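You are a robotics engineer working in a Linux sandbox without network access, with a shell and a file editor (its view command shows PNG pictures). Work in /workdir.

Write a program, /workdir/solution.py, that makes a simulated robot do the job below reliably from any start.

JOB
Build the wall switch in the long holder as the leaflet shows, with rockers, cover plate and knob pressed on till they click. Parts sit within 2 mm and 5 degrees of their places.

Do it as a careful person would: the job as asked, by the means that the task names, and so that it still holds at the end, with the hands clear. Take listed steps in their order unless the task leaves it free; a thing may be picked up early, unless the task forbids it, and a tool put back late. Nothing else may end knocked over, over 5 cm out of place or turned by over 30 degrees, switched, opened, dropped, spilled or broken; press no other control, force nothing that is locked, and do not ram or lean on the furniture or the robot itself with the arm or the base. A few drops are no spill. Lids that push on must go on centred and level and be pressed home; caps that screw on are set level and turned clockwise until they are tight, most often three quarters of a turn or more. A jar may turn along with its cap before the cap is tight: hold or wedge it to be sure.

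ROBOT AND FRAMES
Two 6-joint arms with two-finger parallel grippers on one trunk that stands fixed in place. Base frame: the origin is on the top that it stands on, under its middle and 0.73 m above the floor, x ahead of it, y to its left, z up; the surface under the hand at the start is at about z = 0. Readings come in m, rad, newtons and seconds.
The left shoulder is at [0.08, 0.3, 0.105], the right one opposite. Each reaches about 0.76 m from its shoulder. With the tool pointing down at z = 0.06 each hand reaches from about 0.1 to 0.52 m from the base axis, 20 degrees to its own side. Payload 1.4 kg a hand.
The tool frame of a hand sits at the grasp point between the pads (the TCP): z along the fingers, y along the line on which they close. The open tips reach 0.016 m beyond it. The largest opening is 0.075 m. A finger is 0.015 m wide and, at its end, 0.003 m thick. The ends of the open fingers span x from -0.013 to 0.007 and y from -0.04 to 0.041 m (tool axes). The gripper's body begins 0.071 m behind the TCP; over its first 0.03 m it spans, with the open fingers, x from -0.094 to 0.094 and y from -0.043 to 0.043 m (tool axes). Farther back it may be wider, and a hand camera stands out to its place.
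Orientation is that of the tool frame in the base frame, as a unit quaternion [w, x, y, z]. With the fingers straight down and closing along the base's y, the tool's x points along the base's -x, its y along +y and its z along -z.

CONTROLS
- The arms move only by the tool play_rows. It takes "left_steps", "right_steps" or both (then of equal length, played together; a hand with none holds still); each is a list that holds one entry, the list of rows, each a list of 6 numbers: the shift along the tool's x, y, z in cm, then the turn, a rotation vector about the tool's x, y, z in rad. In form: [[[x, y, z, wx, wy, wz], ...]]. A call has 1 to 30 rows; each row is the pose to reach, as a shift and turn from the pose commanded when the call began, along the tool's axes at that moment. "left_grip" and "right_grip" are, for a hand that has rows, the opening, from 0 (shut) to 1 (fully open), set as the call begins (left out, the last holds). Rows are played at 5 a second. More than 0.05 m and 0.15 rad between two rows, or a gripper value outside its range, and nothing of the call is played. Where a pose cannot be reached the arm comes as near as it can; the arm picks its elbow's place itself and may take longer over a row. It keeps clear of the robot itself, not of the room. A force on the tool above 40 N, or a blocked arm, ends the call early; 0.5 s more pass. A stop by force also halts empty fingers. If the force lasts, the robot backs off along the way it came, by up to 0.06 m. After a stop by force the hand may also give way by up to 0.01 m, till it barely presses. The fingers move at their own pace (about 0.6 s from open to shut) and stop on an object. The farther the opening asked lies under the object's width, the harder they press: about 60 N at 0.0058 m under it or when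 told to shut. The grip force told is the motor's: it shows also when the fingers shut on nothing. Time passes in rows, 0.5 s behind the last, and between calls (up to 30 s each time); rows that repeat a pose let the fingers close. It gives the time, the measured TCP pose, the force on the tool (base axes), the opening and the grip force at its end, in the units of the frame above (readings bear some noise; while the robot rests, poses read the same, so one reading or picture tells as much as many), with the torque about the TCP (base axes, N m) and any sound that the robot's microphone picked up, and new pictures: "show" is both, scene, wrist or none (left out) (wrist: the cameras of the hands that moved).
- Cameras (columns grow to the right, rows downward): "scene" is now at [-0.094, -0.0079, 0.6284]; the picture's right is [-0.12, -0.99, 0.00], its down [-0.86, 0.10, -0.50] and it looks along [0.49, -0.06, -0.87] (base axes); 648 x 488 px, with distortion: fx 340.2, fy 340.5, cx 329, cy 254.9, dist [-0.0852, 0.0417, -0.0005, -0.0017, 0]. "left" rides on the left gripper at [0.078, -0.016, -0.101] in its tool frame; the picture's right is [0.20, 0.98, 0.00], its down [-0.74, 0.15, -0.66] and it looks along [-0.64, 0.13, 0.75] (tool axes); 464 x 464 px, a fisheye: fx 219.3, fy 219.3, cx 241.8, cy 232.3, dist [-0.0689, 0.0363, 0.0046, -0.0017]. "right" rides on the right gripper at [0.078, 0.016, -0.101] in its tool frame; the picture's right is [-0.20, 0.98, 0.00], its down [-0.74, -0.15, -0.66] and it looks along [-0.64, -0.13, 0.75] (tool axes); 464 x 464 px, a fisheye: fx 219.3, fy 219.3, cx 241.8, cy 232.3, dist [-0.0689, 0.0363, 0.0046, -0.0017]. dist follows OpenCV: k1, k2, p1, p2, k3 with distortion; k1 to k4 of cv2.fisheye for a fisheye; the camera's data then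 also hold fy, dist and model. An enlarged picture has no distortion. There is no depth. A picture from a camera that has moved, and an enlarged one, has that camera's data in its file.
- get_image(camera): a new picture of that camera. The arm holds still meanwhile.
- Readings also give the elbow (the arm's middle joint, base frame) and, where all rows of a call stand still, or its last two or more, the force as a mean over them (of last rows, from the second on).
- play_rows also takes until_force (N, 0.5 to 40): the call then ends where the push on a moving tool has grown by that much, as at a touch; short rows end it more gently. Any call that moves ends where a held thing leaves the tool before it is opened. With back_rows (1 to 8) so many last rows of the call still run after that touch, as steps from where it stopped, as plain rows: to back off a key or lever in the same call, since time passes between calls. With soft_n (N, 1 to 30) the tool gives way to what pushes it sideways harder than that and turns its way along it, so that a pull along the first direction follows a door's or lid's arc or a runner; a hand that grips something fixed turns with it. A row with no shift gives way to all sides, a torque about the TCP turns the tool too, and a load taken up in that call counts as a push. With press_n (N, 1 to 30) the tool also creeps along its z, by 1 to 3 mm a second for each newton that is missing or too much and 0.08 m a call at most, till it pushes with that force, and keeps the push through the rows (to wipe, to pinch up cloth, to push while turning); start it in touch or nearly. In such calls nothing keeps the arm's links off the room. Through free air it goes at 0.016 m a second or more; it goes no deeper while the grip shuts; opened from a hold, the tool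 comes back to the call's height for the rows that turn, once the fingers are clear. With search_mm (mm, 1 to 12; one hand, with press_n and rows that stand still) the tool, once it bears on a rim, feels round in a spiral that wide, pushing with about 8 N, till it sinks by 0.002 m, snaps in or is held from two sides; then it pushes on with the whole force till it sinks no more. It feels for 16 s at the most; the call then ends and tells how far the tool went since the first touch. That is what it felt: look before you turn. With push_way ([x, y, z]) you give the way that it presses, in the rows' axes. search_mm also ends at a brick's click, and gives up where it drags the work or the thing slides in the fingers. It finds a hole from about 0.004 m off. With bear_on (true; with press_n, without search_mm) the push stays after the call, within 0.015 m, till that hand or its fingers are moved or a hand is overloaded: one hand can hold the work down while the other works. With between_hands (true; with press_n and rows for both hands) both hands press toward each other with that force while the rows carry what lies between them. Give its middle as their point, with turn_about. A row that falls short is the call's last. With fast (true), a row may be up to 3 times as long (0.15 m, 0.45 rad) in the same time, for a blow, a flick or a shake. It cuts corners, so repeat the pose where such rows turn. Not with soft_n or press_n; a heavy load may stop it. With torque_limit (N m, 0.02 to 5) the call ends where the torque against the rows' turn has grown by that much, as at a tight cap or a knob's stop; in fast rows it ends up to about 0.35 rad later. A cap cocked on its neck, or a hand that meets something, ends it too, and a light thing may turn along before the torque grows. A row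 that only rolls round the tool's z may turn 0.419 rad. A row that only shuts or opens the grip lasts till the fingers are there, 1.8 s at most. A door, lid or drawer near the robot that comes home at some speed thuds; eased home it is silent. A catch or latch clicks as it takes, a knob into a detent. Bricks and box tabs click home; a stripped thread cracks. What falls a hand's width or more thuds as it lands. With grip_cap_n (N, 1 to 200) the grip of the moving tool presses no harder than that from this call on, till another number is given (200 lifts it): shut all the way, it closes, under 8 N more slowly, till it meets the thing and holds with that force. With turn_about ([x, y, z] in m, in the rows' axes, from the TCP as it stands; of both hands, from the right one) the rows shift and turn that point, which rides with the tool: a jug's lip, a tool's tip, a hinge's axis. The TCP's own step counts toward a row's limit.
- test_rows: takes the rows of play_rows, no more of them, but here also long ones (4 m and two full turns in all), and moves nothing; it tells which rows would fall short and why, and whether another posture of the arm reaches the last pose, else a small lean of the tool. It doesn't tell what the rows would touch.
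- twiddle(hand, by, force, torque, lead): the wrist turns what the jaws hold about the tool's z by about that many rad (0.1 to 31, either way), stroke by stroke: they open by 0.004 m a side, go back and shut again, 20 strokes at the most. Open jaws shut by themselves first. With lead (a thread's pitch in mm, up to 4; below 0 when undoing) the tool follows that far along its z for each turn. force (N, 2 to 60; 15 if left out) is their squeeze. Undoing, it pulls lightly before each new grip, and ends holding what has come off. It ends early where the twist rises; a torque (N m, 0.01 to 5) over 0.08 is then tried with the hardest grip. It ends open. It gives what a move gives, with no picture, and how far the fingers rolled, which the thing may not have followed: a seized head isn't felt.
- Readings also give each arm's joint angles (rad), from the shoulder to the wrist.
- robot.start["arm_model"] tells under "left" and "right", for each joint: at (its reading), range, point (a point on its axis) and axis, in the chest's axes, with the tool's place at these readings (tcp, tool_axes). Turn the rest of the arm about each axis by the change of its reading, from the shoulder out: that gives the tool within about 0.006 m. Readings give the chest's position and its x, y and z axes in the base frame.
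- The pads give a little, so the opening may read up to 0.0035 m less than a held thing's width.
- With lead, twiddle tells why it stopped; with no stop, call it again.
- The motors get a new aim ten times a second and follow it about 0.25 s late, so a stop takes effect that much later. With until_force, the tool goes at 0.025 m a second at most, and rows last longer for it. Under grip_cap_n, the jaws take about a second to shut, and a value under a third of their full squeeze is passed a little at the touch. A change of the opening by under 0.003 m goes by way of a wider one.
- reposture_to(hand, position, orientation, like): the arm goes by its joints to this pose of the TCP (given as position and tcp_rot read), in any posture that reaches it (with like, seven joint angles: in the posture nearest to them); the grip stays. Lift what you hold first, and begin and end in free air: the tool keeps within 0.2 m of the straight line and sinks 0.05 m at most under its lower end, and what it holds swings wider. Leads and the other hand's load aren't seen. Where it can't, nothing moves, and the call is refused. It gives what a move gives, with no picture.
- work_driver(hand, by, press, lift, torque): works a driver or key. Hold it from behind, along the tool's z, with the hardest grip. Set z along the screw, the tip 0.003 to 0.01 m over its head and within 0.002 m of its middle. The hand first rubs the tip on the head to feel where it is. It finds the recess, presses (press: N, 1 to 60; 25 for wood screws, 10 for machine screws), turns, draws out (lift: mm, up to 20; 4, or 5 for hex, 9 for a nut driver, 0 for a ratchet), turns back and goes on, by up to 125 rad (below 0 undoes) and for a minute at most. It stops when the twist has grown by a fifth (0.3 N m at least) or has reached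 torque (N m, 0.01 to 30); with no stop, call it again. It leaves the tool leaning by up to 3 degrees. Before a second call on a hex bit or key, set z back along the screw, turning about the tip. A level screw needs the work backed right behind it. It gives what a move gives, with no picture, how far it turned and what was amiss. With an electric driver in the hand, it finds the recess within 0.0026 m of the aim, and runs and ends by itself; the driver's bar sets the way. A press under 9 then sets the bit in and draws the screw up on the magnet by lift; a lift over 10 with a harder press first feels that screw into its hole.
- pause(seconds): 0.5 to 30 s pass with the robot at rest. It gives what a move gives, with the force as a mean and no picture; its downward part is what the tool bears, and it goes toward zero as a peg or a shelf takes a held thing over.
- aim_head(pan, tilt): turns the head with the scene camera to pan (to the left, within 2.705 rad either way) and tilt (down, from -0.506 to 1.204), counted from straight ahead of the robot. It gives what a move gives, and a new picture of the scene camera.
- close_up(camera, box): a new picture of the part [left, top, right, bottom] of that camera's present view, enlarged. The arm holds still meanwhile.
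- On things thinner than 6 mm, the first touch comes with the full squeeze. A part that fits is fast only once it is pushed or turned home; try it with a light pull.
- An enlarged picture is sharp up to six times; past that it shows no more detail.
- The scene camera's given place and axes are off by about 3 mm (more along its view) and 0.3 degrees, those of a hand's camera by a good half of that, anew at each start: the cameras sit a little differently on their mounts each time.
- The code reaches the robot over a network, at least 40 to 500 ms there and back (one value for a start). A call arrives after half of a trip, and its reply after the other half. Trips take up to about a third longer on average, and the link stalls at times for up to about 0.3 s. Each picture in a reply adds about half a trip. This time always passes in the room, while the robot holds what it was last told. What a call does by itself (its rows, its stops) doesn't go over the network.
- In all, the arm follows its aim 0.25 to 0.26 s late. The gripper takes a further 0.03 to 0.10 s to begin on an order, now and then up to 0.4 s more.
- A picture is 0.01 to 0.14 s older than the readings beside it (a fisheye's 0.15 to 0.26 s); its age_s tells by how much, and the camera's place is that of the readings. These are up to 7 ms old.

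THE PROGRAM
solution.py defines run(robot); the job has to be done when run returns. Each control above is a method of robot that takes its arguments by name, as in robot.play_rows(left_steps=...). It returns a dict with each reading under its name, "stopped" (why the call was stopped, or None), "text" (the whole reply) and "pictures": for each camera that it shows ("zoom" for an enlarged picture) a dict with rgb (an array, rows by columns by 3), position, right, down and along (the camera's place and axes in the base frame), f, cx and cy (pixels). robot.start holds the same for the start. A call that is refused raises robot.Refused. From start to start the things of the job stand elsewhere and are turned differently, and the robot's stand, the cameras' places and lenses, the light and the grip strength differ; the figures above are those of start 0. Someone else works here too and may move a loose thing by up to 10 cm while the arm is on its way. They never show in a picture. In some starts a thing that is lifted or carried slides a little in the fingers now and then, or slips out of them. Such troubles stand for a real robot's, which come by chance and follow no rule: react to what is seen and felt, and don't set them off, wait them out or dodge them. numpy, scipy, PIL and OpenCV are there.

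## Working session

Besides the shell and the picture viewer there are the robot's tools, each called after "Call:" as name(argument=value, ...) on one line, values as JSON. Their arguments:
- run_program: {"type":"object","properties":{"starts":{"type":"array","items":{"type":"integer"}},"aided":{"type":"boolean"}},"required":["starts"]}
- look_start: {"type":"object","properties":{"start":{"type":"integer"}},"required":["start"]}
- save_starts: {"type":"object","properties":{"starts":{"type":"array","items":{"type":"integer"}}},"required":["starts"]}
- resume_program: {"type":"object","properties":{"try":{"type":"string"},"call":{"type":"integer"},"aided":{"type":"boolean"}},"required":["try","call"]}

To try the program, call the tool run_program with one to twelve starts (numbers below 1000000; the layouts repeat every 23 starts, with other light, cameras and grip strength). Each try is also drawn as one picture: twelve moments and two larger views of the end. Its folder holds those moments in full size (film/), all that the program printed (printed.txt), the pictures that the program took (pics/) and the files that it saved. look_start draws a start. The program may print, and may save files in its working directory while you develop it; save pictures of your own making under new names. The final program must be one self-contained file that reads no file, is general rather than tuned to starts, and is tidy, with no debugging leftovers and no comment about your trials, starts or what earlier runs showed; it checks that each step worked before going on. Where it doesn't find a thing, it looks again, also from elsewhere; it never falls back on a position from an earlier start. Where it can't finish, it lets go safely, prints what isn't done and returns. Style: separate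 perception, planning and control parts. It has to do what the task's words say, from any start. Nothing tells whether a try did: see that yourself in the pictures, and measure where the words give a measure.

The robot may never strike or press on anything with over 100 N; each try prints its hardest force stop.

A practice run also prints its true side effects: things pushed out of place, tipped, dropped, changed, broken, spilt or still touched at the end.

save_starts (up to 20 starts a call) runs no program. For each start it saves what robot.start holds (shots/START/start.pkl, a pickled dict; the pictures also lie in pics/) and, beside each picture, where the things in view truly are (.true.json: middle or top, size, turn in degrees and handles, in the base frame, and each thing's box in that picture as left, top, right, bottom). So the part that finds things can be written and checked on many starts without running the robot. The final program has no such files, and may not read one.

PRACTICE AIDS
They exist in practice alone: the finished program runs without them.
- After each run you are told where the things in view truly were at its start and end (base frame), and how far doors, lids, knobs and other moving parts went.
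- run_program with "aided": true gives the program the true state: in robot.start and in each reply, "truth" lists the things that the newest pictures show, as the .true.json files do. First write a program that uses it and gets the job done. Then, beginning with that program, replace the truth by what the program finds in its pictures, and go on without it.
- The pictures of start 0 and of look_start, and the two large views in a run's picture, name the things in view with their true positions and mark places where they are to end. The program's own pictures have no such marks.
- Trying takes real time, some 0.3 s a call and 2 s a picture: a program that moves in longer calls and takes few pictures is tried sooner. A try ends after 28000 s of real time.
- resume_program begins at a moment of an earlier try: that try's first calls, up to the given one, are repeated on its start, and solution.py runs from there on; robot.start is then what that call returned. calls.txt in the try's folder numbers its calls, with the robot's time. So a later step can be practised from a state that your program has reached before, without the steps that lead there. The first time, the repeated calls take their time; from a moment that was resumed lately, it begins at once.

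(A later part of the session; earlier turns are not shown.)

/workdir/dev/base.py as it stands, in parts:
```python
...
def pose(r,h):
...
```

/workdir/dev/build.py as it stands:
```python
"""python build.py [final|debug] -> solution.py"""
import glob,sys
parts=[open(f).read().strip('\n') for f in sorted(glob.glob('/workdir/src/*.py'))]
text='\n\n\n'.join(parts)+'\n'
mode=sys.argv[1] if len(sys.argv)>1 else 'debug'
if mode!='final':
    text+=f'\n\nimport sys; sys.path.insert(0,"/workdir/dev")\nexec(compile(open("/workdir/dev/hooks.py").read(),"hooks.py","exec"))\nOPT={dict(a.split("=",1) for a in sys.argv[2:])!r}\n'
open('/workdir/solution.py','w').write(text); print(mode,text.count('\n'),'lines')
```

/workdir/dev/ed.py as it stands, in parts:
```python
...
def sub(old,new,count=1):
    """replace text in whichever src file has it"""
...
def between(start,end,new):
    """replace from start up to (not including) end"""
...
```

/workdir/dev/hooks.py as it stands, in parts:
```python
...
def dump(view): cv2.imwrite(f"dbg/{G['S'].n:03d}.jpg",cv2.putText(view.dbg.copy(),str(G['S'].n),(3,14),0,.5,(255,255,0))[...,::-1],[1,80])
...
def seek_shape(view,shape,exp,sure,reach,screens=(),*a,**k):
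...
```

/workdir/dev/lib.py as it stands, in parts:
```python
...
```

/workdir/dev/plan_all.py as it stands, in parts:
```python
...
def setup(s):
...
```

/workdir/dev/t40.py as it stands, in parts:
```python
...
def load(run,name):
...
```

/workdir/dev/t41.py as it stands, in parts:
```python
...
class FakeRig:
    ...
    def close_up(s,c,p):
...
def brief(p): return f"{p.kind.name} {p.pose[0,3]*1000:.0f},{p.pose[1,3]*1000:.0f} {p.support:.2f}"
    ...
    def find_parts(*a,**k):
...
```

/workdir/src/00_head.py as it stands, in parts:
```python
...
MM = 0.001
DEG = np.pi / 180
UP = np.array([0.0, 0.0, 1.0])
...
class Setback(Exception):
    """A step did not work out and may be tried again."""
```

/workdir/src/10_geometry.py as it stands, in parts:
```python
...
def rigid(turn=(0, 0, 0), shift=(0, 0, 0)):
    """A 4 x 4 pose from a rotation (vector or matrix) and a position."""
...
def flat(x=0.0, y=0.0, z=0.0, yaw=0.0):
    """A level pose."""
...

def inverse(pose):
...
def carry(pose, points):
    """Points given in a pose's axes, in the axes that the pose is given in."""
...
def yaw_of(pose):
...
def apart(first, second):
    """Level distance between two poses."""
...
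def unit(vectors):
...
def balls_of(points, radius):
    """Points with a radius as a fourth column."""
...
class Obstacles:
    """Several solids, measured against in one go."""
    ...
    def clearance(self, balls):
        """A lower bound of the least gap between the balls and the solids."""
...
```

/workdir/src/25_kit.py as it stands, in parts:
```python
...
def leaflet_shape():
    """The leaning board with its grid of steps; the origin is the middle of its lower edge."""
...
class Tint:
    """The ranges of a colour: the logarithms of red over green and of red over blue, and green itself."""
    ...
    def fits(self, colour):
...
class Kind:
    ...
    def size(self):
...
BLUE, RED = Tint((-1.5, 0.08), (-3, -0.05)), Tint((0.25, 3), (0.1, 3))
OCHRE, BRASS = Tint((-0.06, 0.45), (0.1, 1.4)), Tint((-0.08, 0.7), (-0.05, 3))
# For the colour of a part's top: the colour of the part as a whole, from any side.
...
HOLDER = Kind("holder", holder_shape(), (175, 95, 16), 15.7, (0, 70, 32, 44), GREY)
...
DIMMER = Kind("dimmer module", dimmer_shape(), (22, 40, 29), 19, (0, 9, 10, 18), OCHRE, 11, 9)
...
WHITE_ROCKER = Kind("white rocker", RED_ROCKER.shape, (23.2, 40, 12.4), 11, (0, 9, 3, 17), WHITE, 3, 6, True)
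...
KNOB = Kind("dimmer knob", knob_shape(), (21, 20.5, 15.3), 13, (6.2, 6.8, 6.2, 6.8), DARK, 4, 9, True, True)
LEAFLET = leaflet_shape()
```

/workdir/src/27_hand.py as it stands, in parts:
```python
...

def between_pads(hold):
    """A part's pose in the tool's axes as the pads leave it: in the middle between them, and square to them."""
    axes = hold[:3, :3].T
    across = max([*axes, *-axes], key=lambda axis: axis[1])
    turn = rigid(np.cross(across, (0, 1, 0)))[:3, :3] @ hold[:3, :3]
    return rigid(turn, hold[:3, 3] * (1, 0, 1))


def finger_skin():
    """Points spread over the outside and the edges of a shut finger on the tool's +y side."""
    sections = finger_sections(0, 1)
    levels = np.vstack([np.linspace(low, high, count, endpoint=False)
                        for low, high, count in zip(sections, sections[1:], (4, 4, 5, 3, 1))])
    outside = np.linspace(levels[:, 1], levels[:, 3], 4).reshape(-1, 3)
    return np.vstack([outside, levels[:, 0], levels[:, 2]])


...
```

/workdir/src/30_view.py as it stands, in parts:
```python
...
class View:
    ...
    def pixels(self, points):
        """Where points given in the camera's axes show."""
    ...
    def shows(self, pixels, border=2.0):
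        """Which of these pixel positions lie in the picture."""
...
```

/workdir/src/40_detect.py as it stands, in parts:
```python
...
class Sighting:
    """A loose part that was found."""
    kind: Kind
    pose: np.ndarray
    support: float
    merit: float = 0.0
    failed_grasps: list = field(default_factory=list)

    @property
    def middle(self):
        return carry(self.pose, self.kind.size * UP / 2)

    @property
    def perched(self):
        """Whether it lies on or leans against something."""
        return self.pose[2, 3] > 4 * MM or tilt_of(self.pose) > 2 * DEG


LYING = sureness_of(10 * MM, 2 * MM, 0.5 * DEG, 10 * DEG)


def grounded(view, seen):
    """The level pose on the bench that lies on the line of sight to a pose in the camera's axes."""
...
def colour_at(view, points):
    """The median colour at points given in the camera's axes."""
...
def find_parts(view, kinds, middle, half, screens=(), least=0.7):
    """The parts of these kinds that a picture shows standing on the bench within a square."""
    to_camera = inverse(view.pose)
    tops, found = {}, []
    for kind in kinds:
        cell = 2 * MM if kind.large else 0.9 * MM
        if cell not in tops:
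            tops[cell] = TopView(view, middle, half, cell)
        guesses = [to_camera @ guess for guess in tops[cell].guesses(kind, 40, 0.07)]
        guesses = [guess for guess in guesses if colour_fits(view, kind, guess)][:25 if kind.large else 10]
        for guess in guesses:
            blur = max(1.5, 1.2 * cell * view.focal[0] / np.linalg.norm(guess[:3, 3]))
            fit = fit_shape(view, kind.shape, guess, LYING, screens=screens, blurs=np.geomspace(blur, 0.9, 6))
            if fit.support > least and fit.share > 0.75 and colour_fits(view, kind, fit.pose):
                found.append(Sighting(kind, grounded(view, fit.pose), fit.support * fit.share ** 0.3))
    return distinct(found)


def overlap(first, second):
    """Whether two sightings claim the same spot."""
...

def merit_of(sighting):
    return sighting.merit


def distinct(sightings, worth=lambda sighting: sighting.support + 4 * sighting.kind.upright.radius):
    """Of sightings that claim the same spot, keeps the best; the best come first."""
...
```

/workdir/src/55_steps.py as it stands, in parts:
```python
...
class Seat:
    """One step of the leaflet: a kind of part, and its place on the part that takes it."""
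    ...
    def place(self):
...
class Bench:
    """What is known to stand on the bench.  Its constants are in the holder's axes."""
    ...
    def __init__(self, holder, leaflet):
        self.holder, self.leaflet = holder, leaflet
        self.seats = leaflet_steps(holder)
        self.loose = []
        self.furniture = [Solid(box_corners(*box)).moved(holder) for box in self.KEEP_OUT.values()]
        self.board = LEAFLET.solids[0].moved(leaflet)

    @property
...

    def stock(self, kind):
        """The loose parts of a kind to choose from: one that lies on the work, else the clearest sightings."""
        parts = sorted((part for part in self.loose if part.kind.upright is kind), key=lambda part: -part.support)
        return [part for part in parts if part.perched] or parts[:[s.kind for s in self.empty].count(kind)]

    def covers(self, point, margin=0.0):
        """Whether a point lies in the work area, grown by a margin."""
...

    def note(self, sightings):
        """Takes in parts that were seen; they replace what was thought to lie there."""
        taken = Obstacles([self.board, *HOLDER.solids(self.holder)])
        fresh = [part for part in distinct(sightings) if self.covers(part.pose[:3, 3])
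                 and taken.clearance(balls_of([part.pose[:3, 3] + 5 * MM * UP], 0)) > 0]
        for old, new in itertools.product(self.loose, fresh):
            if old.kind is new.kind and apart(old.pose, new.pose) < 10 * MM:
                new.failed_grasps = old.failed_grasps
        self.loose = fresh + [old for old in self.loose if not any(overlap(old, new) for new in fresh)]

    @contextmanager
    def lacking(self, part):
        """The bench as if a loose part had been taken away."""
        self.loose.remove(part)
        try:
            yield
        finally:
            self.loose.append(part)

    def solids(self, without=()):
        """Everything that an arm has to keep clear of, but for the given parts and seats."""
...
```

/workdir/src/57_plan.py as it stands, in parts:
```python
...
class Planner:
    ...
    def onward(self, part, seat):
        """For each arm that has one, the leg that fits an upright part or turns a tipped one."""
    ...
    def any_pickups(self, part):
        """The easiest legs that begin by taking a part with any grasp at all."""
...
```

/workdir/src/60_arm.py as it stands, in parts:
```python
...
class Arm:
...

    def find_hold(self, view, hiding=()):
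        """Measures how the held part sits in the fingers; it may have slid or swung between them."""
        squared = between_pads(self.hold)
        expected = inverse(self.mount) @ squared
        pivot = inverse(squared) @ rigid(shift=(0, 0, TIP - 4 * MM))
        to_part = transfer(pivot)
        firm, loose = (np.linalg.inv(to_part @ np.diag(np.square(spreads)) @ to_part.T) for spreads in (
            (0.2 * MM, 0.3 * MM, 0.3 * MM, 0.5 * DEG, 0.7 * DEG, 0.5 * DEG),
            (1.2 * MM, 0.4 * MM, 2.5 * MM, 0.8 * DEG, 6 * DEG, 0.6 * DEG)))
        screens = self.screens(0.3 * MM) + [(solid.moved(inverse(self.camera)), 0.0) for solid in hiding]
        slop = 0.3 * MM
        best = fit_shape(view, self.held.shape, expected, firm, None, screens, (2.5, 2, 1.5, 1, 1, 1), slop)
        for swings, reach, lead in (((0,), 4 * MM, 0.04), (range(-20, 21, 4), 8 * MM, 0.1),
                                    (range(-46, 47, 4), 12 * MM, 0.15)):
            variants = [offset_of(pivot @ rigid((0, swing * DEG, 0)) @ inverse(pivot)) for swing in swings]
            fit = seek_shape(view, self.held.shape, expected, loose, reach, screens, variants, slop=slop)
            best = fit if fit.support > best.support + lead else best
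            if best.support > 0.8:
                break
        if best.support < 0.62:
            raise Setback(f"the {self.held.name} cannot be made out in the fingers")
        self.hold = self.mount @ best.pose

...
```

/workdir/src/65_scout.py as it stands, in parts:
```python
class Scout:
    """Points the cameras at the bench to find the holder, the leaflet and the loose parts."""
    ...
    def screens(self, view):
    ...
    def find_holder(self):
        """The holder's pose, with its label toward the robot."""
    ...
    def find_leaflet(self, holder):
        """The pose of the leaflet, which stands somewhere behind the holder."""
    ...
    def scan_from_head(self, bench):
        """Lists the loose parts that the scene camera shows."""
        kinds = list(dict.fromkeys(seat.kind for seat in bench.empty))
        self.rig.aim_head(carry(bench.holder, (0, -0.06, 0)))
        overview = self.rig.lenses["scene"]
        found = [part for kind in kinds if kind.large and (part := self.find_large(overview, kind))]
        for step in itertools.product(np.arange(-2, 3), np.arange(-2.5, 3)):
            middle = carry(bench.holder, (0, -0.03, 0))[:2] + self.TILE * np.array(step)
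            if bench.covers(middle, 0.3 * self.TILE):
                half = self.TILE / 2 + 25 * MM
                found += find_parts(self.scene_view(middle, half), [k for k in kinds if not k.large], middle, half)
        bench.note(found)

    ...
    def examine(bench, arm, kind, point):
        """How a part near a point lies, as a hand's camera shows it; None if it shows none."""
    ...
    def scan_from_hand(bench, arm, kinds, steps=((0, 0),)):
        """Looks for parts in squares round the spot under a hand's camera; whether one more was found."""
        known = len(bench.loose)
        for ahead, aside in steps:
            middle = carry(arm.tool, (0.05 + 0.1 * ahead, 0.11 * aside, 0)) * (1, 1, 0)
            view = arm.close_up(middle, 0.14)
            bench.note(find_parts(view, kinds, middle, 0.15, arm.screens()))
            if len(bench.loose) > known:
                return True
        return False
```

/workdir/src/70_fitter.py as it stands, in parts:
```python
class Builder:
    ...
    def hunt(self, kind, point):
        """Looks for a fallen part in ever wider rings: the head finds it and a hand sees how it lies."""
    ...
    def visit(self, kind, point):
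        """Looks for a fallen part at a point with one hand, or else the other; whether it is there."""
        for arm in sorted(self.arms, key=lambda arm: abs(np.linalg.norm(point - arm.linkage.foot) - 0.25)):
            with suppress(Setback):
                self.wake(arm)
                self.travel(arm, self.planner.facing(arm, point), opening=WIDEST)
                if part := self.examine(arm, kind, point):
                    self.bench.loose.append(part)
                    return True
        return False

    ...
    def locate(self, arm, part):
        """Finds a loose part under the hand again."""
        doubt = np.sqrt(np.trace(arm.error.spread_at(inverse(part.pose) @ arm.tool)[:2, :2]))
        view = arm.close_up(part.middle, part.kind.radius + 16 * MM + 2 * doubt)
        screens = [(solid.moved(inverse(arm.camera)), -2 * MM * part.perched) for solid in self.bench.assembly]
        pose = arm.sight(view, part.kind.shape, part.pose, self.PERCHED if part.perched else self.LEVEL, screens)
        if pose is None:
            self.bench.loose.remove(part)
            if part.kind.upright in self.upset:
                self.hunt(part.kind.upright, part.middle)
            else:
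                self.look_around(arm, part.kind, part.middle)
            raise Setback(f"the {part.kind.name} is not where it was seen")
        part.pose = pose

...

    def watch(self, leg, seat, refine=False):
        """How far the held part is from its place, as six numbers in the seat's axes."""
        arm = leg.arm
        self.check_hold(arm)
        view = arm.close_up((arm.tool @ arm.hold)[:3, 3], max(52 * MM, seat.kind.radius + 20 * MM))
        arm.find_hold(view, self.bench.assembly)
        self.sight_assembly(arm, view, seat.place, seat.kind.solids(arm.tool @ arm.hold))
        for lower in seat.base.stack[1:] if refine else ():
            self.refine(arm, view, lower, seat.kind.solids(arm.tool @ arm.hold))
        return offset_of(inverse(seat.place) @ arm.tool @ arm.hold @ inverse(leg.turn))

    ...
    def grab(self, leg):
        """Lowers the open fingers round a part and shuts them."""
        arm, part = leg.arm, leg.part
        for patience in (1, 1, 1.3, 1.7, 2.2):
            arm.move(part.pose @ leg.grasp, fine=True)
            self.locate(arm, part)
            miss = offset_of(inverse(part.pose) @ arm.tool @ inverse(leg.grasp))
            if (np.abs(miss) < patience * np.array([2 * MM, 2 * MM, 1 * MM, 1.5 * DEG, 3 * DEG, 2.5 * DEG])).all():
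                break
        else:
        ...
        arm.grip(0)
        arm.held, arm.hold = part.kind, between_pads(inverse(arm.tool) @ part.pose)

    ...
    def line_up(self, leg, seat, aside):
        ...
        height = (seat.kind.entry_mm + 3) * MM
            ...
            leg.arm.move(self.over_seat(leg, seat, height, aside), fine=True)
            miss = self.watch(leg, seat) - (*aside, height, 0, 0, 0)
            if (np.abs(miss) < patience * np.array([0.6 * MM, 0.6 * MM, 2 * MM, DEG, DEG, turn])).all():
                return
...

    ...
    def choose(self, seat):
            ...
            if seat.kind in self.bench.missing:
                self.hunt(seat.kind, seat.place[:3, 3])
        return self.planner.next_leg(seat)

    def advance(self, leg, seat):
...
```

View /workdir/dev/m.png

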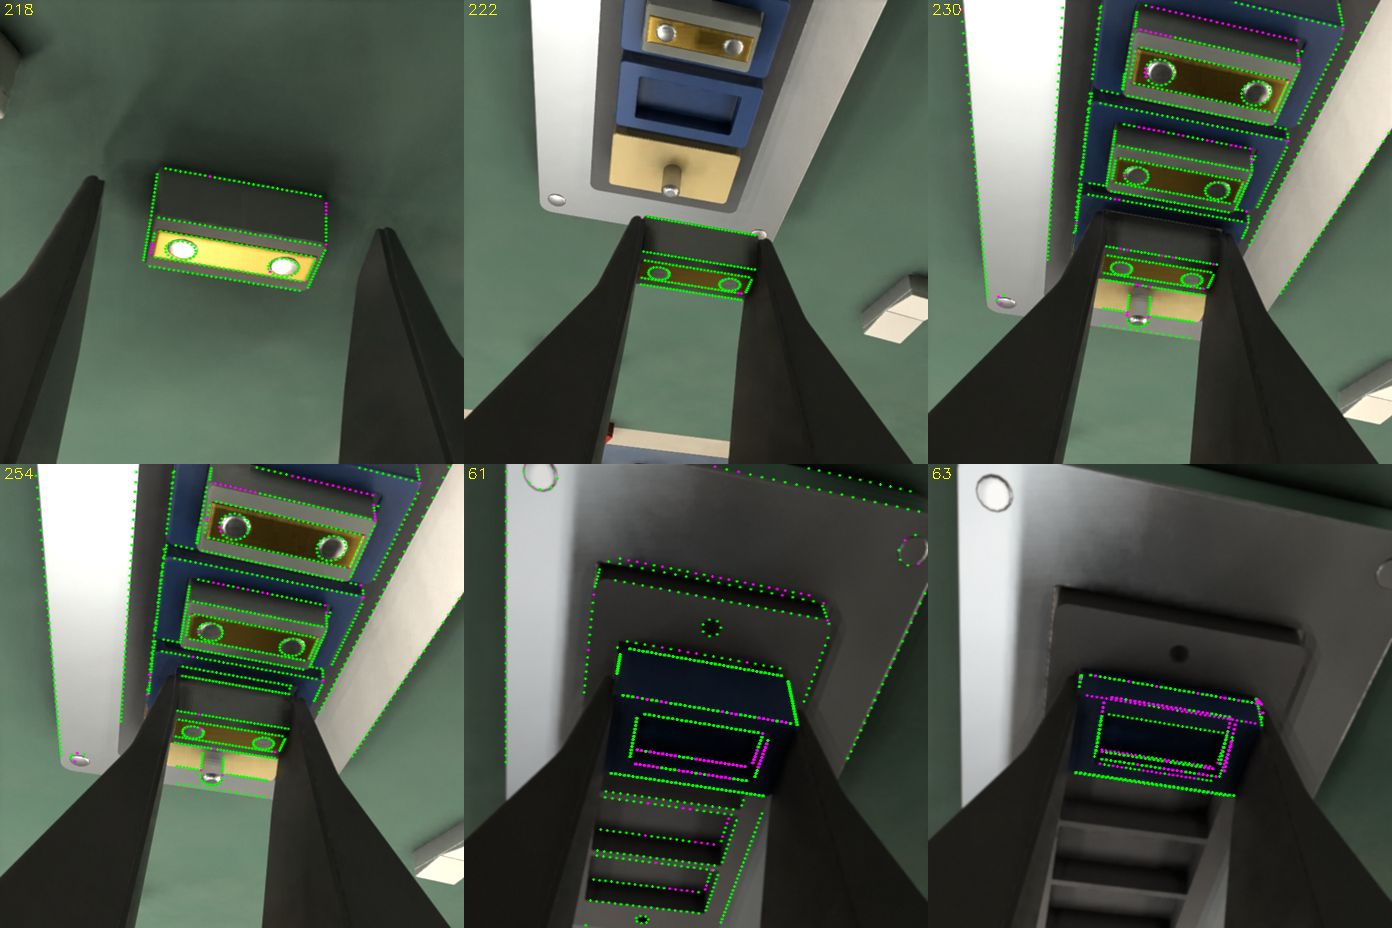

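```bash
cd /workdir; export OMP_NUM_THREADS=1 OPENBLAS_NUM_THREADS=1; cat > dev/t43.py <<'E'
"""how often is a part that is moved by up to 10 cm out of every grasp's reach?"""
import sys; __name__='x'
exec(open('/workdir/dev/plan_all.py').read())
rng=np.random.default_rng(int(sys.argv[1])); bad=[]; n=0
for s in range(23):
    b=setup(s)
    for i,p in enumerate(list(b.bench.loose)):
        home=p.pose
        ob=Obstacles(b.bench.solids([p]))
        for k in range(4):
            for _ in range(20):
                a=rng.uniform(0,2*np.pi); d=rng.uniform(0.03,0.1)
                p.pose=flat(d*np.cos(a),d*np.sin(a))@home@flat(yaw=rng.uniform(-.5,.5))
                fp=[(x,y,.002) for x in np.linspace(-.5,.5,7)*p.kind.size[0] for y in np.linspace(-.5,.5,4)*p.kind.size[1]]
                if ob.clearance(balls_of(carry(p.pose,fp),0))>0.005 and carry(inverse(b.bench.holder),p.pose[:3,3])[1]>-0.33: break
            n+=1
            xy=p.pose[:2,3]; r=min(np.linalg.norm(xy-a.linkage.foot[:2]) for a in b.arms)
            if b.planner.onward(p,Seat(p.kind,b.bench.seats[0],0,20)): continue
            if not b.planner.any_pickups(p):
                keep=b.bench.loose; b.bench.loose=[p]; alone=bool(b.planner.any_pickups(p)); b.bench.loose=keep
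                bad.append((s,i,p.pose,alone)); print(s,p.kind.name,(xy*1000).round(),'yaw %.0f r %.0f'%(yaw_of(p.pose)/DEG,r*1000),'hemmed' if alone else '',flush=True)
        p.pose=home
print(len(bad),n); pickle.dump(bad,open(f'/workdir/dev/t43_{sys.argv[1]}.pkl','wb'))
E
(python dev/t43.py 1 > /tmp/a1.txt 2>&1 &) ; python dev/t43.py 2 > /tmp/a2.txt 2>&1; sleep 20; cat /tmp/a2.txt | tr '\n' ';'; tail -1 /tmp/a1.txt; grep -h -A1 -B3 "is not where" runs/0{14,16,18,23}_start*/log.txt | grep -E "LEG" | cut -d' ' -f1,4-6 | tr '\n' ';'
```

```text
0 switch frame [ 62. 151.] yaw -95 r 149 ;0 switch body [  51. -263.] yaw -21 r 38 ;0 switch body [ 122. -323.] yaw -31 r 66 ;2 dimmer knob [  74. -279.] yaw 29 r 25 ;2 dimmer knob [ 110. -254.] yaw 22 r 68 ;2 dimmer knob [  79. -219.] yaw 23 r 83 ;4 switch frame [ 47. 213.] yaw -39 r 88 ;4 switch body [  49. -241.] yaw -49 r 60 ;5 contact slider [ 94. 289.] yaw -29 r 36 ;5 contact slider [ 72. 212.] yaw -67 r 89 ;9 switch body [  6. -41.] yaw 32 r 265 ;10 contact slider [  21. -198.] yaw -160 r 110 ;11 white rocker [  76. -239.] yaw 67 r 63 ;11 white rocker [  61. -212.] yaw 57 r 88 ;12 switch frame [  48. -280.] yaw 34 r 24 ;12 switch frame [ -17. -274.] yaw 30 r 82 ;12 switch body [ 685. -186.] yaw 59 r 635 ;12 dimmer module [ 106. -301.] yaw 83 r 46 ;16 switch body [ 93. 242.] yaw -115 r 67 ;16 switch body [ 44. 209.] yaw -130 r 92 ;18 switch body [ 127. -317.] yaw 26 r 69 ;19 contact slider [32. 41.] yaw 109 r 261 ;20 white rocker [43. 24.] yaw 43 r 276 ;21 white rocker [ 110. -275.] yaw -125 r 56 ;22 switch body [26. 18.] yaw -58 r 284 ;22 switch body [614. -61.] yaw -103 r 603 ;26 1192;23 1192
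124 left frame 183,236;129 None 0.2s;32 right frame 105,-117;36 right frame 104,-106;475 right red 414,-119;480 right red 355,-77;78 right body 255,-197;58 right body 168,-528;64 right body 225,-450;123 right slider 228,-377;128 right slider 210,-320;215 left whi 357,225;222 right whi 210,-241;242 left red 101,96;247 left red 31,146;103 right body 512,-188;70 right body 203,-165;109 left body 260,-0;116 left body 194,-77;216 right red 368,-198;221 right red 457,-187;41 right frame 13,-187;183 left module 300,35;187 left module 302,33;191 left module 303,33;195 left module 303,33;199 left module 302,32;203 left module 303,33;207 left module 303,33;211 left module 303,33;215 left module 303,33;219 left module 303,32;223 left module 303,33;227 left module 303,32;231 left module 303,33;117 left module 411,64;124 left module 420,2;188 right slider 413,-160;164 right slider 423,-28;68 right body 454,-173;72 right body 462,-112;122 left body 185,127;41 left frame 193,380;45 left frame 198,361;164 left body 141,221;170 None 0.8s;84 left body 299,-102;138 right module 473,-374;145 right module 397,-400;24 left frame 162,78;30 right frame 160,68;
```

```bash
cd /workdir; cat dev/ed.py; cat src/42_tumbled.py
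```

```text
import glob
def sub(old,new,count=1):
    """replace text in whichever src file has it"""
    hits=[f for f in sorted(glob.glob('/workdir/src/*.py')) if old in open(f).read()]
    assert len(hits)==1,(len(hits),old[:70])
    t=open(hits[0]).read(); assert t.count(old)==count,(t.count(old),old[:70]); open(hits[0],'w').write(t.replace(old,new))
def between(start,end,new):
    """replace from start up to (not including) end"""
    hits=[f for f in sorted(glob.glob('/workdir/src/*.py')) if start in open(f).read()]
    assert len(hits)==1,(len(hits),start)
    t=open(hits[0]).read(); assert t.count(start)==1,start; i=t.index(start); j=t.index(end,i+1) if end else len(t)
    open(hits[0],'w').write(t[:i]+new+t[j:])
BENCH_TOP = Solid(box_corners((-2, -2, -1), (2, 2, 0)))


class Window:
    """The edges that a picture has in a square round a point, but for those of known things."""

    def __init__(self, view, point, half, cell, known, screens):
        self.view, self.cell = view, cell
        self.centre = carry(inverse(view.pose), point)
        self.distance, self.sight = np.linalg.norm(self.centre), swung(UP, self.centre)
        ticks = np.arange(-half, half, cell)
        self.grid = carry(self.sight, np.insert(np.stack(np.meshgrid(ticks, ticks), axis=-1), 2, self.distance, axis=2))
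        pixels, per_cell = view.pixels(self.grid), cell * view.focal[0] / self.distance
        free = view.shows(pixels) & (KDTree(known.pixels).query(pixels)[0] > 1.2 * per_cell)
        for solid, margin in screens:
            free &= ~solid.hides(np.zeros(3), self.grid.reshape(-1, 3), margin).reshape(free.shape)
        tone = view.lookup(cv2.GaussianBlur(view.tone, (0, 0), max(0.3, 0.4 * per_cell)), pixels)
        self.matcher = Matcher(edge_field(tone, 0.8) * free, 12)

    def level_turns(self, kind):
        """For each of a part's stances, its turns in the window's axes when it lies level."""
        to_window = rigid((self.view.pose @ self.sight)[:3, :3].T)
        for stance in stances(kind):
            yaws = [0.0] if stance.round else np.arange(0, 2 * np.pi, 1.6 * self.cell / kind.radius)
            yield [to_window @ flat(yaw=yaw) @ rigid(stance.upright_axes[:3, :3]) for yaw in yaws]

    def leaning_turns(self, kind):
        """For each side from which a part looks different, its turns in the window's axes."""
        step, rolls = (10 if kind.large else 15) * DEG, np.arange(0, 2 * np.pi, 2.4 * self.cell / kind.radius)
        for polar in np.arange(step / 2, np.pi, step):
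            for bearing in np.linspace(0, np.pi, 1 if kind.round else int(np.pi * np.sin(polar) / step) + 1, False):
                turns = [flat(yaw=roll) @ rigid((0, polar, 0)) @ flat(yaw=bearing) for roll in rolls]
                yield [turn for turn in turns
                       if not kind.large or tilt_of(self.view.pose @ self.sight @ turn) < 45 * DEG]

    def scores(self, kind, turn):
        """How well a part with this turn matches, for each cell that its middle may lie in."""
        pose = raised(turn, self.distance) @ rigid(shift=-kind.size * UP / 2)
        places, directions, weights = kind.shape.seen_from(inverse(pose)[:3, 3])
        places, normals = carry(pose, places), unit((directions @ pose[:3, :3].T)[:, 1::-1] * (1, -1))
        outline = places[:, :2] * self.distance / places[:, 2:] / self.cell
        cells = np.unique(np.rint(outline / 2) @ (1, 1000), return_inverse=True)[1]
        weights = weights / (np.bincount(cells, weights)[cells] + 1)
        scores = self.matcher.scores(outline, normals, weights) * np.sqrt(weights.sum())
        return scores[:len(self.grid), :len(self.grid)]

    def guesses(self, kind, groups):
        """Poses in the camera's axes at which a part may lie with one of these turns, the likeliest first."""
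        found = []
        for turns in filter(None, groups):
            scores = np.array([self.scores(kind, turn) for turn in turns])
            for score, r, c in peaks_of(scores.max(axis=0), 16, 3, 0.08):
                pose = raised(turns[scores[:, r, c].argmax()], self.distance) @ rigid(shift=-kind.size * UP / 2)
                found.append((score, swung(self.centre, self.grid[r, c]) @ self.sight @ pose))
        return [pose for _, pose in sorted(found, key=lambda guess: -guess[0])]


def evidence(view, shape, pose, known, screens):
    """Millimetres of a shape's edges that a picture has, less those that it lacks.

    Edges that merge count once, and those that lie along the trace of known things prove nothing.
    """
    traced = trace(view, shape, pose, screens)
    scale = view.focal[0] * MM / np.linalg.norm(pose[:3, 3])
    crowd = np.maximum(1 - cdist(traced.pixels, traced.pixels) / (2 * scale), 0).sum(axis=1)
    parallel = np.abs(traced.normals @ known.normals.T) > 0.9
    gaps = cdist(traced.pixels, known.pixels).min(axis=1, where=parallel, initial=np.inf) / scale
    votes = np.minimum(2 * edge_hits(view, traced, pose) - 1, np.clip(gaps - 1, 0, 1))
    return float(2 * np.sqrt(traced.weights) / crowd @ votes)


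def settled(pose, points, eye, ground, rise):
    """A pose drawn back along the line of sight by a rise, and then moved on till these points meet the ground."""
    points = carry(pose, points)
    ray = unit(points.mean(axis=0) - eye)
    travel = rise / ray[2]
    for _ in range(40):
        gap = ground.clearance(balls_of(points + travel * ray, 0))
        if gap < 0.05 * MM:
            break
        travel += gap
    return rigid(shift=travel * ray) @ pose


def as_it_lies(view, kind, fit, merit, ground):
    """The sighting for a fit of a part: in its nearest stance, and level if it is about level."""
    spins = [view.pose @ fit.pose @ flat(yaw=yaw * DEG) for yaw in range(0, 360, 4 if kind.round else 180)]
    stance, pose = min(((stance, spin @ inverse(stance.upright_axes)) for stance in stances(kind) for spin in spins),
                       key=lambda option: tilt_of(option[1]))
    part = Sighting(stance, pose, fit.support, merit - min(tilt_of(pose) / DEG, 15))
    if tilt_of(pose) * kind.radius < 4 * MM and (stance.righted or pose[2, 3] < 6 * MM):
        underside = [stance.size * (x, y, 0) for x, y in itertools.product((-0.3, 0, 0.3), repeat=2)]
        level = flat(*part.middle - stance.size * UP / 2, yaw_of(pose))
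        part.pose = settled(level, underside, view.pose[:3, 3], ground, 10 * MM)
    return part


def find_tumbled(view, kind, point, half, bench, screens, tries, least):
    """The best sighting of a part within a square round a point, however it lies on the bench; or None."""
    to_camera, corners = inverse(view.pose), kind.shape.solids[0].corners
    core = np.vstack([share * corners + (1 - share) * corners.mean(axis=0) for share in (0.25, 0.5, 0.75)])
    scene = Group((thing.kind.shape, thing.pose, 1.0) for thing in bench.things)
    known, ground = trace(view, scene, to_camera), Obstacles([BENCH_TOP, *scene.solids])
    taken = [solid for part in bench.loose if not part.kind.large and not kind.large
             for solid in part.kind.solids(to_camera @ part.pose)]
    screens = [*screens, (bench.board.moved(to_camera), 0.0)]

    def plausible(pose):
        points = carry(pose, core)
        return (BULK_TINTS[kind.tint].fits(colour_at(view, points))
                and not any(solid.hides(np.zeros(3), 1.2 * points, 2 * MM).mean() > 0.8 for solid in taken))

    def rests(pose):
        return abs(ground.clearance(balls_of(carry(view.pose @ pose, [*core, *kind.corners]), 0))) < 10 * MM

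    window, found = Window(view, point, half, (2.4 if kind.large else 1.3) * MM, known, screens), []
    blurs = np.geomspace(max(1.5, 1.2 * window.cell * view.focal[0] / window.distance), 0.9, 9)
    for turns, tilt in ((window.level_turns(kind), 1 * DEG), (window.leaning_turns(kind), 12 * DEG)):
        for guess in itertools.islice(filter(plausible, window.guesses(kind, turns)), tries):
            pose = settled(view.pose @ guess, core, view.pose[:3, 3], ground, 70 * MM)
            to_bench = transfer(rigid(pose[:3, :3]))
            sureness = to_bench.T @ sureness_of(5 * MM, 5 * MM, tilt, 12 * DEG) @ to_bench
            fit = fit_shape(view, kind.shape, to_camera @ pose, sureness, screens=screens, blurs=blurs)
            if fit.support > 0.6 and fit.share > 0.5 and plausible(fit.pose) and rests(fit.pose):
                merit = evidence(view, kind.shape, fit.pose, known, screens)
                found.append(as_it_lies(view, kind, fit, merit, ground))
    return max((part for part in found if part.merit > least * (6 if kind.large else 1)), key=merit_of, default=None)
```

```bash
cd /workdir; export OMP_NUM_THREADS=1 OPENBLAS_NUM_THREADS=1; cat > /tmp/e1.py <<'E'
exec(open('/workdir/dev/ed.py').read())
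between('def between_pads(hold):','def finger_skin', '''def between_pads(kind, hold):
    """A part's pose in the tool's axes as the pads leave it: in the middle between them, and square to them."""
    axes = hold[:3, :3].T
    across = unit(hold[1, :2] @ axes[:2]) if kind.round else max([*axes, *-axes], key=lambda axis: axis[1])
    turn = rigid(np.cross(across, (0, 1, 0)))[:3, :3] @ hold[:3, :3]
    return rigid(turn, hold[:3, 3] * (1, 0, 1))


''')
sub('between_pads(self.hold)','between_pads(self.held, self.hold)')
sub('between_pads(inverse(arm.tool) @ part.pose)','between_pads(part.kind, inverse(arm.tool) @ part.pose)')
# the held part in shadow
sub('def find_hold(self, view, hiding=()):','def find_hold(self, view, hiding=(), least=0.62):')
sub('if best.support < 0.62:','if best.support < least:')
sub('''        for swings, reach, lead in (((0,), 4 * MM, 0.04), (range(-20, 21, 4), 8 * MM, 0.1),
                                    (range(-46, 47, 4), 12 * MM, 0.15)):
''','''        searches = ((0,), 4 * MM, 0.04), (range(-20, 21, 4), 8 * MM, 0.1), (range(-46, 47, 4), 12 * MM, 0.15)
        for swings, reach, lead in searches[:1] if shaded else searches:
''')
sub('def find_hold(self, view, hiding=(), least=0.62):','def find_hold(self, view, hiding=(), shaded=False):')
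sub('if best.support < least:\n            raise Setback(f"the {self.held','if best.support < (0.45 if shaded else 0.62):\n            raise Setback(f"the {self.held')
sub('def watch(self, leg, seat, refine=False):','def watch(self, leg, seat, refine=False, pressed=False):')
sub('arm.find_hold(view, self.bench.assembly)','arm.find_hold(view, self.bench.assembly, shaded=pressed)')
sub('            miss = self.watch(leg, seat)\n','            miss = self.watch(leg, seat, pressed=True)\n')
# identity
sub('''    """The parts of these kinds that a picture shows standing on the bench within a square."""''',
    '''    """What a picture shows standing on the bench within a square; a part that suits two kinds is listed as both."""''')
sub('''                found.append(Sighting(kind, grounded(view, fit.pose), fit.support * fit.share ** 0.3))
    return distinct(found)
''','''                found.append(Sighting(kind, grounded(view, fit.pose), fit.support * fit.share ** 0.3))
    return [part for kind in kinds for part in distinct(other for other in found if other.kind is kind)]
''')
sub('''def merit_of(sighting):''','''def same_spot(first, second):
    return apart(first.pose, second.pose) < 10 * MM


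def merit_of(sighting):''')
sub('''        self.loose = []
''','''        self.loose = []
        self.unseen = []    # the sightings that a hand came for and did not find
        self.patience = 2   # how often that may happen at one spot
''')
between('''    @property
    def missing(self):''','''    def stock(self, kind):''','''    @property
    def needed(self):
        return list(dict.fromkeys(seat.kind for seat in self.empty))

    @property
    def missing(self):
        return [kind for kind in self.needed if self.spare(kind) < 0]

    def spare(self, kind):
        """How many more parts of a kind have been found than are still to be fitted."""
        return sum(part.kind.upright is kind for part in self.loose) - sum(seat.kind is kind for seat in self.empty)

''')
between('''    def note(self, sightings):''','''    @contextmanager''','''    def refutes(self, part):
        """Whether the hands have looked for this sighting in vain too often to believe in it."""
        return sum(old.kind is part.kind and same_spot(old, part) for old in self.unseen) >= self.patience

    def note(self, sightings):
        """Takes in parts that were seen.  Where a part suits two kinds nearly as well, the kit's numbers decide."""
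        taken = Obstacles([self.board, *HOLDER.solids(self.holder)])
        fresh = [part for part in sightings if self.covers(part.pose[:3, 3]) and not self.refutes(part)
                 and taken.clearance(balls_of([part.pose[:3, 3] + 5 * MM * UP], 0)) > 0]
        for old, new in itertools.product(self.unseen + self.loose, fresh):
            if old.kind is new.kind and same_spot(old, new):
                new.failed_grasps = old.failed_grasps
        self.loose = distinct(fresh + [old for old in self.loose
                                       if not any(new.kind is old.kind.upright and overlap(old, new) for new in fresh)])
        swaps = [(old.support - new.support, old, new) for old in self.loose for new in fresh if same_spot(old, new)]
        for loss, old, new in sorted(swaps, key=lambda swap: swap[0]):
            if loss < 0.15 and old in self.loose and self.spare(new.kind) < 0 < self.spare(old.kind.upright):
                self.loose[self.loose.index(old)] = new

''')
sub('''        kinds = list(dict.fromkeys(seat.kind for seat in bench.empty))
''','''        kinds = bench.needed
''')
between('''        known = len(bench.loose)
''',None,'''        known = sum(map(bench.spare, kinds))
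        rivals = [kind for kind in LOOK_ALIKES if kind in bench.needed and set(kinds) & set(LOOK_ALIKES)]
        for ahead, aside in steps:
            middle = carry(arm.tool, (0.05 + 0.1 * ahead, 0.11 * aside, 0)) * (1, 1, 0)
            view = arm.close_up(middle, 0.14)
            bench.note(find_parts(view, list(dict.fromkeys(kinds + rivals)), middle, 0.15, arm.screens()))
            if sum(map(bench.spare, kinds)) > known:
                return True
        return False
''')
sub('''LEAFLET = leaflet_shape()''','''LOOK_ALIKES = (DIMMER, WHITE_ROCKER)    # in warm light their colours differ little
LEAFLET = leaflet_shape()''')
sub('''                if part := self.examine(arm, kind, point):
''','''                if (part := self.examine(arm, kind, point)) and not self.bench.refutes(part):
''')
sub('''            self.bench.loose.remove(part)
            if part.kind.upright in self.upset:
''','''            self.bench.loose.remove(part)
            self.bench.unseen.append(part)
            if part.kind.upright in self.upset:
''')
sub('''                self.hunt(seat.kind, seat.place[:3, 3])
        return''','''                self.hunt(seat.kind, seat.place[:3, 3])
                self.bench.patience += 2
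        return''')
E
python /tmp/e1.py
cat > dev/t44.py <<'E'
"""head-scan replay over many runs, against the layouts"""
exec(open('/workdir/dev/t41.py').read())
for run in sys.argv[1:]:
    run=run.split('/')[-1]; s=int(run.split('start')[1])%23
    try:
        rig=FakeRig(run); sc=Scout(rig,[]); h=sc.find_holder(); b=Bench(h,sc.find_leaflet(h)); sc.scan_from_head(b)
    except (AssertionError,Setback) as e: print(run,'replay failed',e); continue
    true=[(KINDS[n],p) for n,p in L[s]['parts']]
    ok=[p for p in b.loose if any(k is p.kind and apart(q,p.pose)<0.012 for k,q in true)]
    miss=[f'{k.name} {q[0,3]*1000:.0f},{q[1,3]*1000:.0f}' for k,q in true if not any(k is p.kind and apart(q,p.pose)<0.012 for p in b.loose)]
    print(run,'min %.2f'%min(p.support for p in ok),'false',[brief(p) for p in b.loose if p not in ok],'missed',miss,flush=True)
E
(python dev/t44.py runs/024_* runs/018_* > /tmp/a1.txt 2>&1 &); python dev/t44.py runs/023_* runs/016_* > /tmp/a2.txt 2>&1; sleep 15; cat /tmp/a1.txt /tmp/a2.txt | sed 's/false \[\] //; s/missed \[\]//; s/start//'
```

```text
024_69 min 0.83 
024_70 min 0.78 
024_72 min 0.80 
024_73 min 0.83 
024_74 min 0.82 missed ['switch frame 225,461']
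024_75 min 0.79 
024_76 min 0.83 
024_77 min 0.76 false ['white rocker 254,-236 0.80'] missed ['switch body 184,-514', 'dimmer module 254,-235']
024_78 min 0.81 
024_79 min 0.74 missed ['dimmer module 72,-441']
024_80 min 0.78 
024_81 min 0.76 missed ['contact slider 292,-486']
018_35 min 0.80 missed ['contact slider 292,-486']
018_39 min 0.81 missed ['switch frame 198,376', 'cover plate 294,525']
018_46 min 0.82 
018_47 min 0.74 
018_48 min 0.79 missed ['switch body 295,-481']
018_49 min 0.80 
018_50 min 0.82 
018_52 min 0.85 
018_53 min 0.81 
018_54 min 0.86 missed ['switch body 184,-514']
018_56 min 0.82 missed ['dimmer module 72,-441']
018_57 min 0.85 false ['dimmer module 474,-420 0.98'] missed ['dimmer module 484,-430']
023_58 min 0.79 missed ['contact slider 292,-486']
023_59 min 0.81 
023_60 min 0.79 
023_61 min 0.83 missed ['switch frame 187,405']
023_62 min 0.91 missed ['switch body 142,220', 'contact slider 281,62', 'switch body 380,-181', 'contact slider 330,56', 'switch body 98,-34', 'contact slider 279,349', 'dimmer module 219,-122', 'red rocker 98,94', 'white rocker 270,-186', 'cover plate 294,525', 'dimmer knob 425,52']
023_63 min 0.80 
023_64 min 0.79 false ['contact slider 268,-3 0.74'] 
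023_65 min 0.73 missed ['switch frame 200,485']
023_66 min 0.78 
023_67 min 0.82 missed ['switch body 175,-441']
023_68 min 0.88 false ['cover plate 397,428 0.98', 'switch frame 241,348 0.97'] missed ['switch frame 232,340', 'cover plate 385,419']
023_71 min 0.78 false ['switch body 464,-469 0.99'] missed ['switch body 472,-478', 'switch body 295,-481']
016_35 min 0.80 missed ['contact slider 292,-486']
016_36 min 0.74 
016_37 min 0.83 
016_38 min 0.84 missed ['switch frame 187,405']
016_39 min 0.82 missed ['switch body 142,220', 'contact slider 281,62', 'switch body 380,-181', 'contact slider 330,56', 'switch body 98,-34', 'contact slider 279,349', 'red rocker 98,94', 'white rocker 270,-186', 'cover plate 294,525', 'dimmer knob 425,52']
016_40 min 0.81 
016_41 min 0.80 
016_42 min 0.71 missed ['switch frame 200,485']
016_43 min 0.80 
016_44 min 0.85 missed ['switch body 175,-441']
016_45 min 0.87 
016_51 min 0.79 missed ['switch frame 225,461']
```

```bash
cd /workdir; export OMP_NUM_THREADS=1 OPENBLAS_NUM_THREADS=1; cat > dev/t45.py <<'E'
"""colours and supports of the true parts in head tiles, over many runs"""
exec(open('/workdir/dev/t41.py').read())
rows=[]
for run in sys.argv[2:]:
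    run=run.split('/')[-1]; s=int(run.split('start')[1])%23
    for name in FakeRig(run).names[:26]:
        v=load(run,name)
        if 'scene' in name or v.pose[2,3]<0.55 or v.focal[0]<800: continue
        for n,p in L[s]['parts']:
            k=KINDS[n]; e=inverse(v.pose)@p
            if not v.shows(v.pixels(carry(e,k.corners)),15).all(): continue
            f=seek_shape(v,k.shape,e,LYING,0.014)
            if f.support<0.6: continue
            xs, ys = (np.outer((-1, 1), np.linspace(*k.patch_mm[j:j + 2], 4)).ravel() for j in (0, 2))
            c=colour_at(v,carry(f.pose,np.array([(x,y,k.face_mm) for x in xs for y in ys])*MM))
            u=v.pixels(f.pose[:3,3]); r=k.radius*1.5*v.focal[0]/f.pose[2,3]
            rows.append((run,n,tuple(p[:2,3].round(3)),f.support,c,k.tint.fits(c),cv2.resize(cv2.getRectSubPix(v.rgb,(int(2*r),)*2,tuple(map(float,u))),(120,120))))
pickle.dump(rows,open(sys.argv[1],'wb'))
E
(python dev/t45.py /tmp/c1.pkl runs/024_* runs/018_* runs/022_* > /tmp/a1.txt 2>&1 &); python dev/t45.py /tmp/c2.pkl runs/023_* runs/016_* runs/014_* > /tmp/a2.txt 2>&1; sleep 10; cat /tmp/a1.txt /tmp/a2.txt
python - <<'E'
import pickle,numpy as np,cv2,collections
R=pickle.load(open('/tmp/c1.pkl','rb'))+pickle.load(open('/tmp/c2.pkl','rb'))
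np.set_printoptions(precision=2,suppress=True,linewidth=200)
for n in sorted({r[1] for r in R}):
    A=[r for r in R if r[1]==n]; c=np.array([r[4] for r in A]); q=(0,1,50,99,100)
    print(n,len(A),'sup',np.percentile([r[3] for r in A],q),'rg',np.percentile(np.log(c[:,0]/c[:,1]),q),'rb',np.percentile(np.log(c[:,0]/c[:,2]),q),'g',np.percentile(c[:,1],q).round(),'fail',sum(not r[5] for r in A))
B=[r for r in R if not r[5]][:40]
ims=[cv2.putText(r[6].copy(),r[0][9:]+' %.2f'%r[3],(2,12),0,.4,(255,0,255)) for r in B]; ims+=[ims[0]*0]*(-len(ims)%10)
cv2.imwrite('/workdir/dev/m.png',np.vstack([np.hstack(ims[i:i+10]) for i in range(0,len(ims),10)])[...,::-1])
E
```

```text
contact slider 473 sup [0.64 0.7  0.85 0.95 0.96] rg [-0.05 -0.05  0.18  0.29  0.29] rb [-0.02  0.    0.93  1.21  1.23] g [ 57.  71. 190. 259. 259.] fail 0
cover plate 116 sup [0.81 0.87 0.98 1.   1.  ] rg [-0.04 -0.04  0.03  0.1   0.11] rb [-0.02 -0.02  0.09  0.25  0.26] g [140. 145. 187. 257. 259.] fail 0
dimmer knob 153 sup [0.74 0.79 0.94 1.   1.  ] rg [-0.15 -0.14 -0.01  0.1   0.12] rb [-0.15 -0.11  0.06  0.25  0.26] g [ 36.  37.  63. 110. 125.] fail 0
dimmer module 116 sup [0.78 0.8  0.95 0.98 0.99] rg [-0.   -0.    0.1   0.17  0.18] rb [0.09 0.2  0.39 0.59 0.64] g [137. 139. 202. 259. 259.] fail 1
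red rocker 148 sup [0.85 0.85 0.95 0.99 0.99] rg [0.39 0.44 0.95 1.34 1.4 ] rb [0.44 0.51 1.08 1.56 1.63] g [ 38.  42.  75. 139. 146.] fail 0
switch body 372 sup [0.78 0.87 0.98 1.   1.  ] rg [-0.51 -0.42 -0.26 -0.05 -0.03] rb [-0.96 -0.93 -0.64 -0.21 -0.19] g [ 61.  63.  99. 150. 154.] fail 0
switch frame 118 sup [0.62 0.63 0.98 1.   1.  ] rg [-0.09 -0.08 -0.01  0.08  0.08] rb [-0.12 -0.12 -0.01  0.18  0.18] g [ 59.  60.  90. 144. 170.] fail 0
white rocker 282 sup [0.72 0.78 0.9  0.98 0.99] rg [-0.05 -0.05  0.02  0.11  0.11] rb [-0.03 -0.02  0.06  0.26  0.28] g [155. 168. 228. 259. 259.] fail 0
```

View /workdir/dev/m.png

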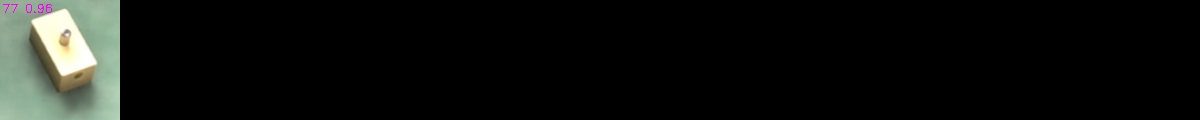

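```bash
cd /workdir; export OMP_NUM_THREADS=1 OPENBLAS_NUM_THREADS=1; python - <<'E'
exec(open('/workdir/dev/ed.py').read())
sub('Tint((-0.06, 0.45), (0.1, 1.4)), Tint','Tint((-0.06, 0.45), (-0.01, 1.4), (55, 300)), Tint')
E
python dev/t44.py runs/024_start77 runs/024_start78 runs/024_start69; cat dev/sim.sh; python dev/build.py debug; cp -r src snap/s7
```

```text
024_start77 min 0.76 false [] missed ['switch body 184,-514']
024_start78 min 0.81 false [] missed []
024_start69 min 0.83 false [] missed []
cd /workdir; (OMP_NUM_THREADS=1 python dev/sim.py $1 $(seq 0 11) > /tmp/a.txt 2>&1 &  OMP_NUM_THREADS=1 python dev/sim.py $1 $(seq 12 22) > /tmp/b.txt 2>&1; wait); echo; cat /tmp/a.txt /tmp/b.txt | sed -E 's/ +/ /g; s/\[ /[/g; s/\.( |\])/\1/g'
debug 2342 lines
```

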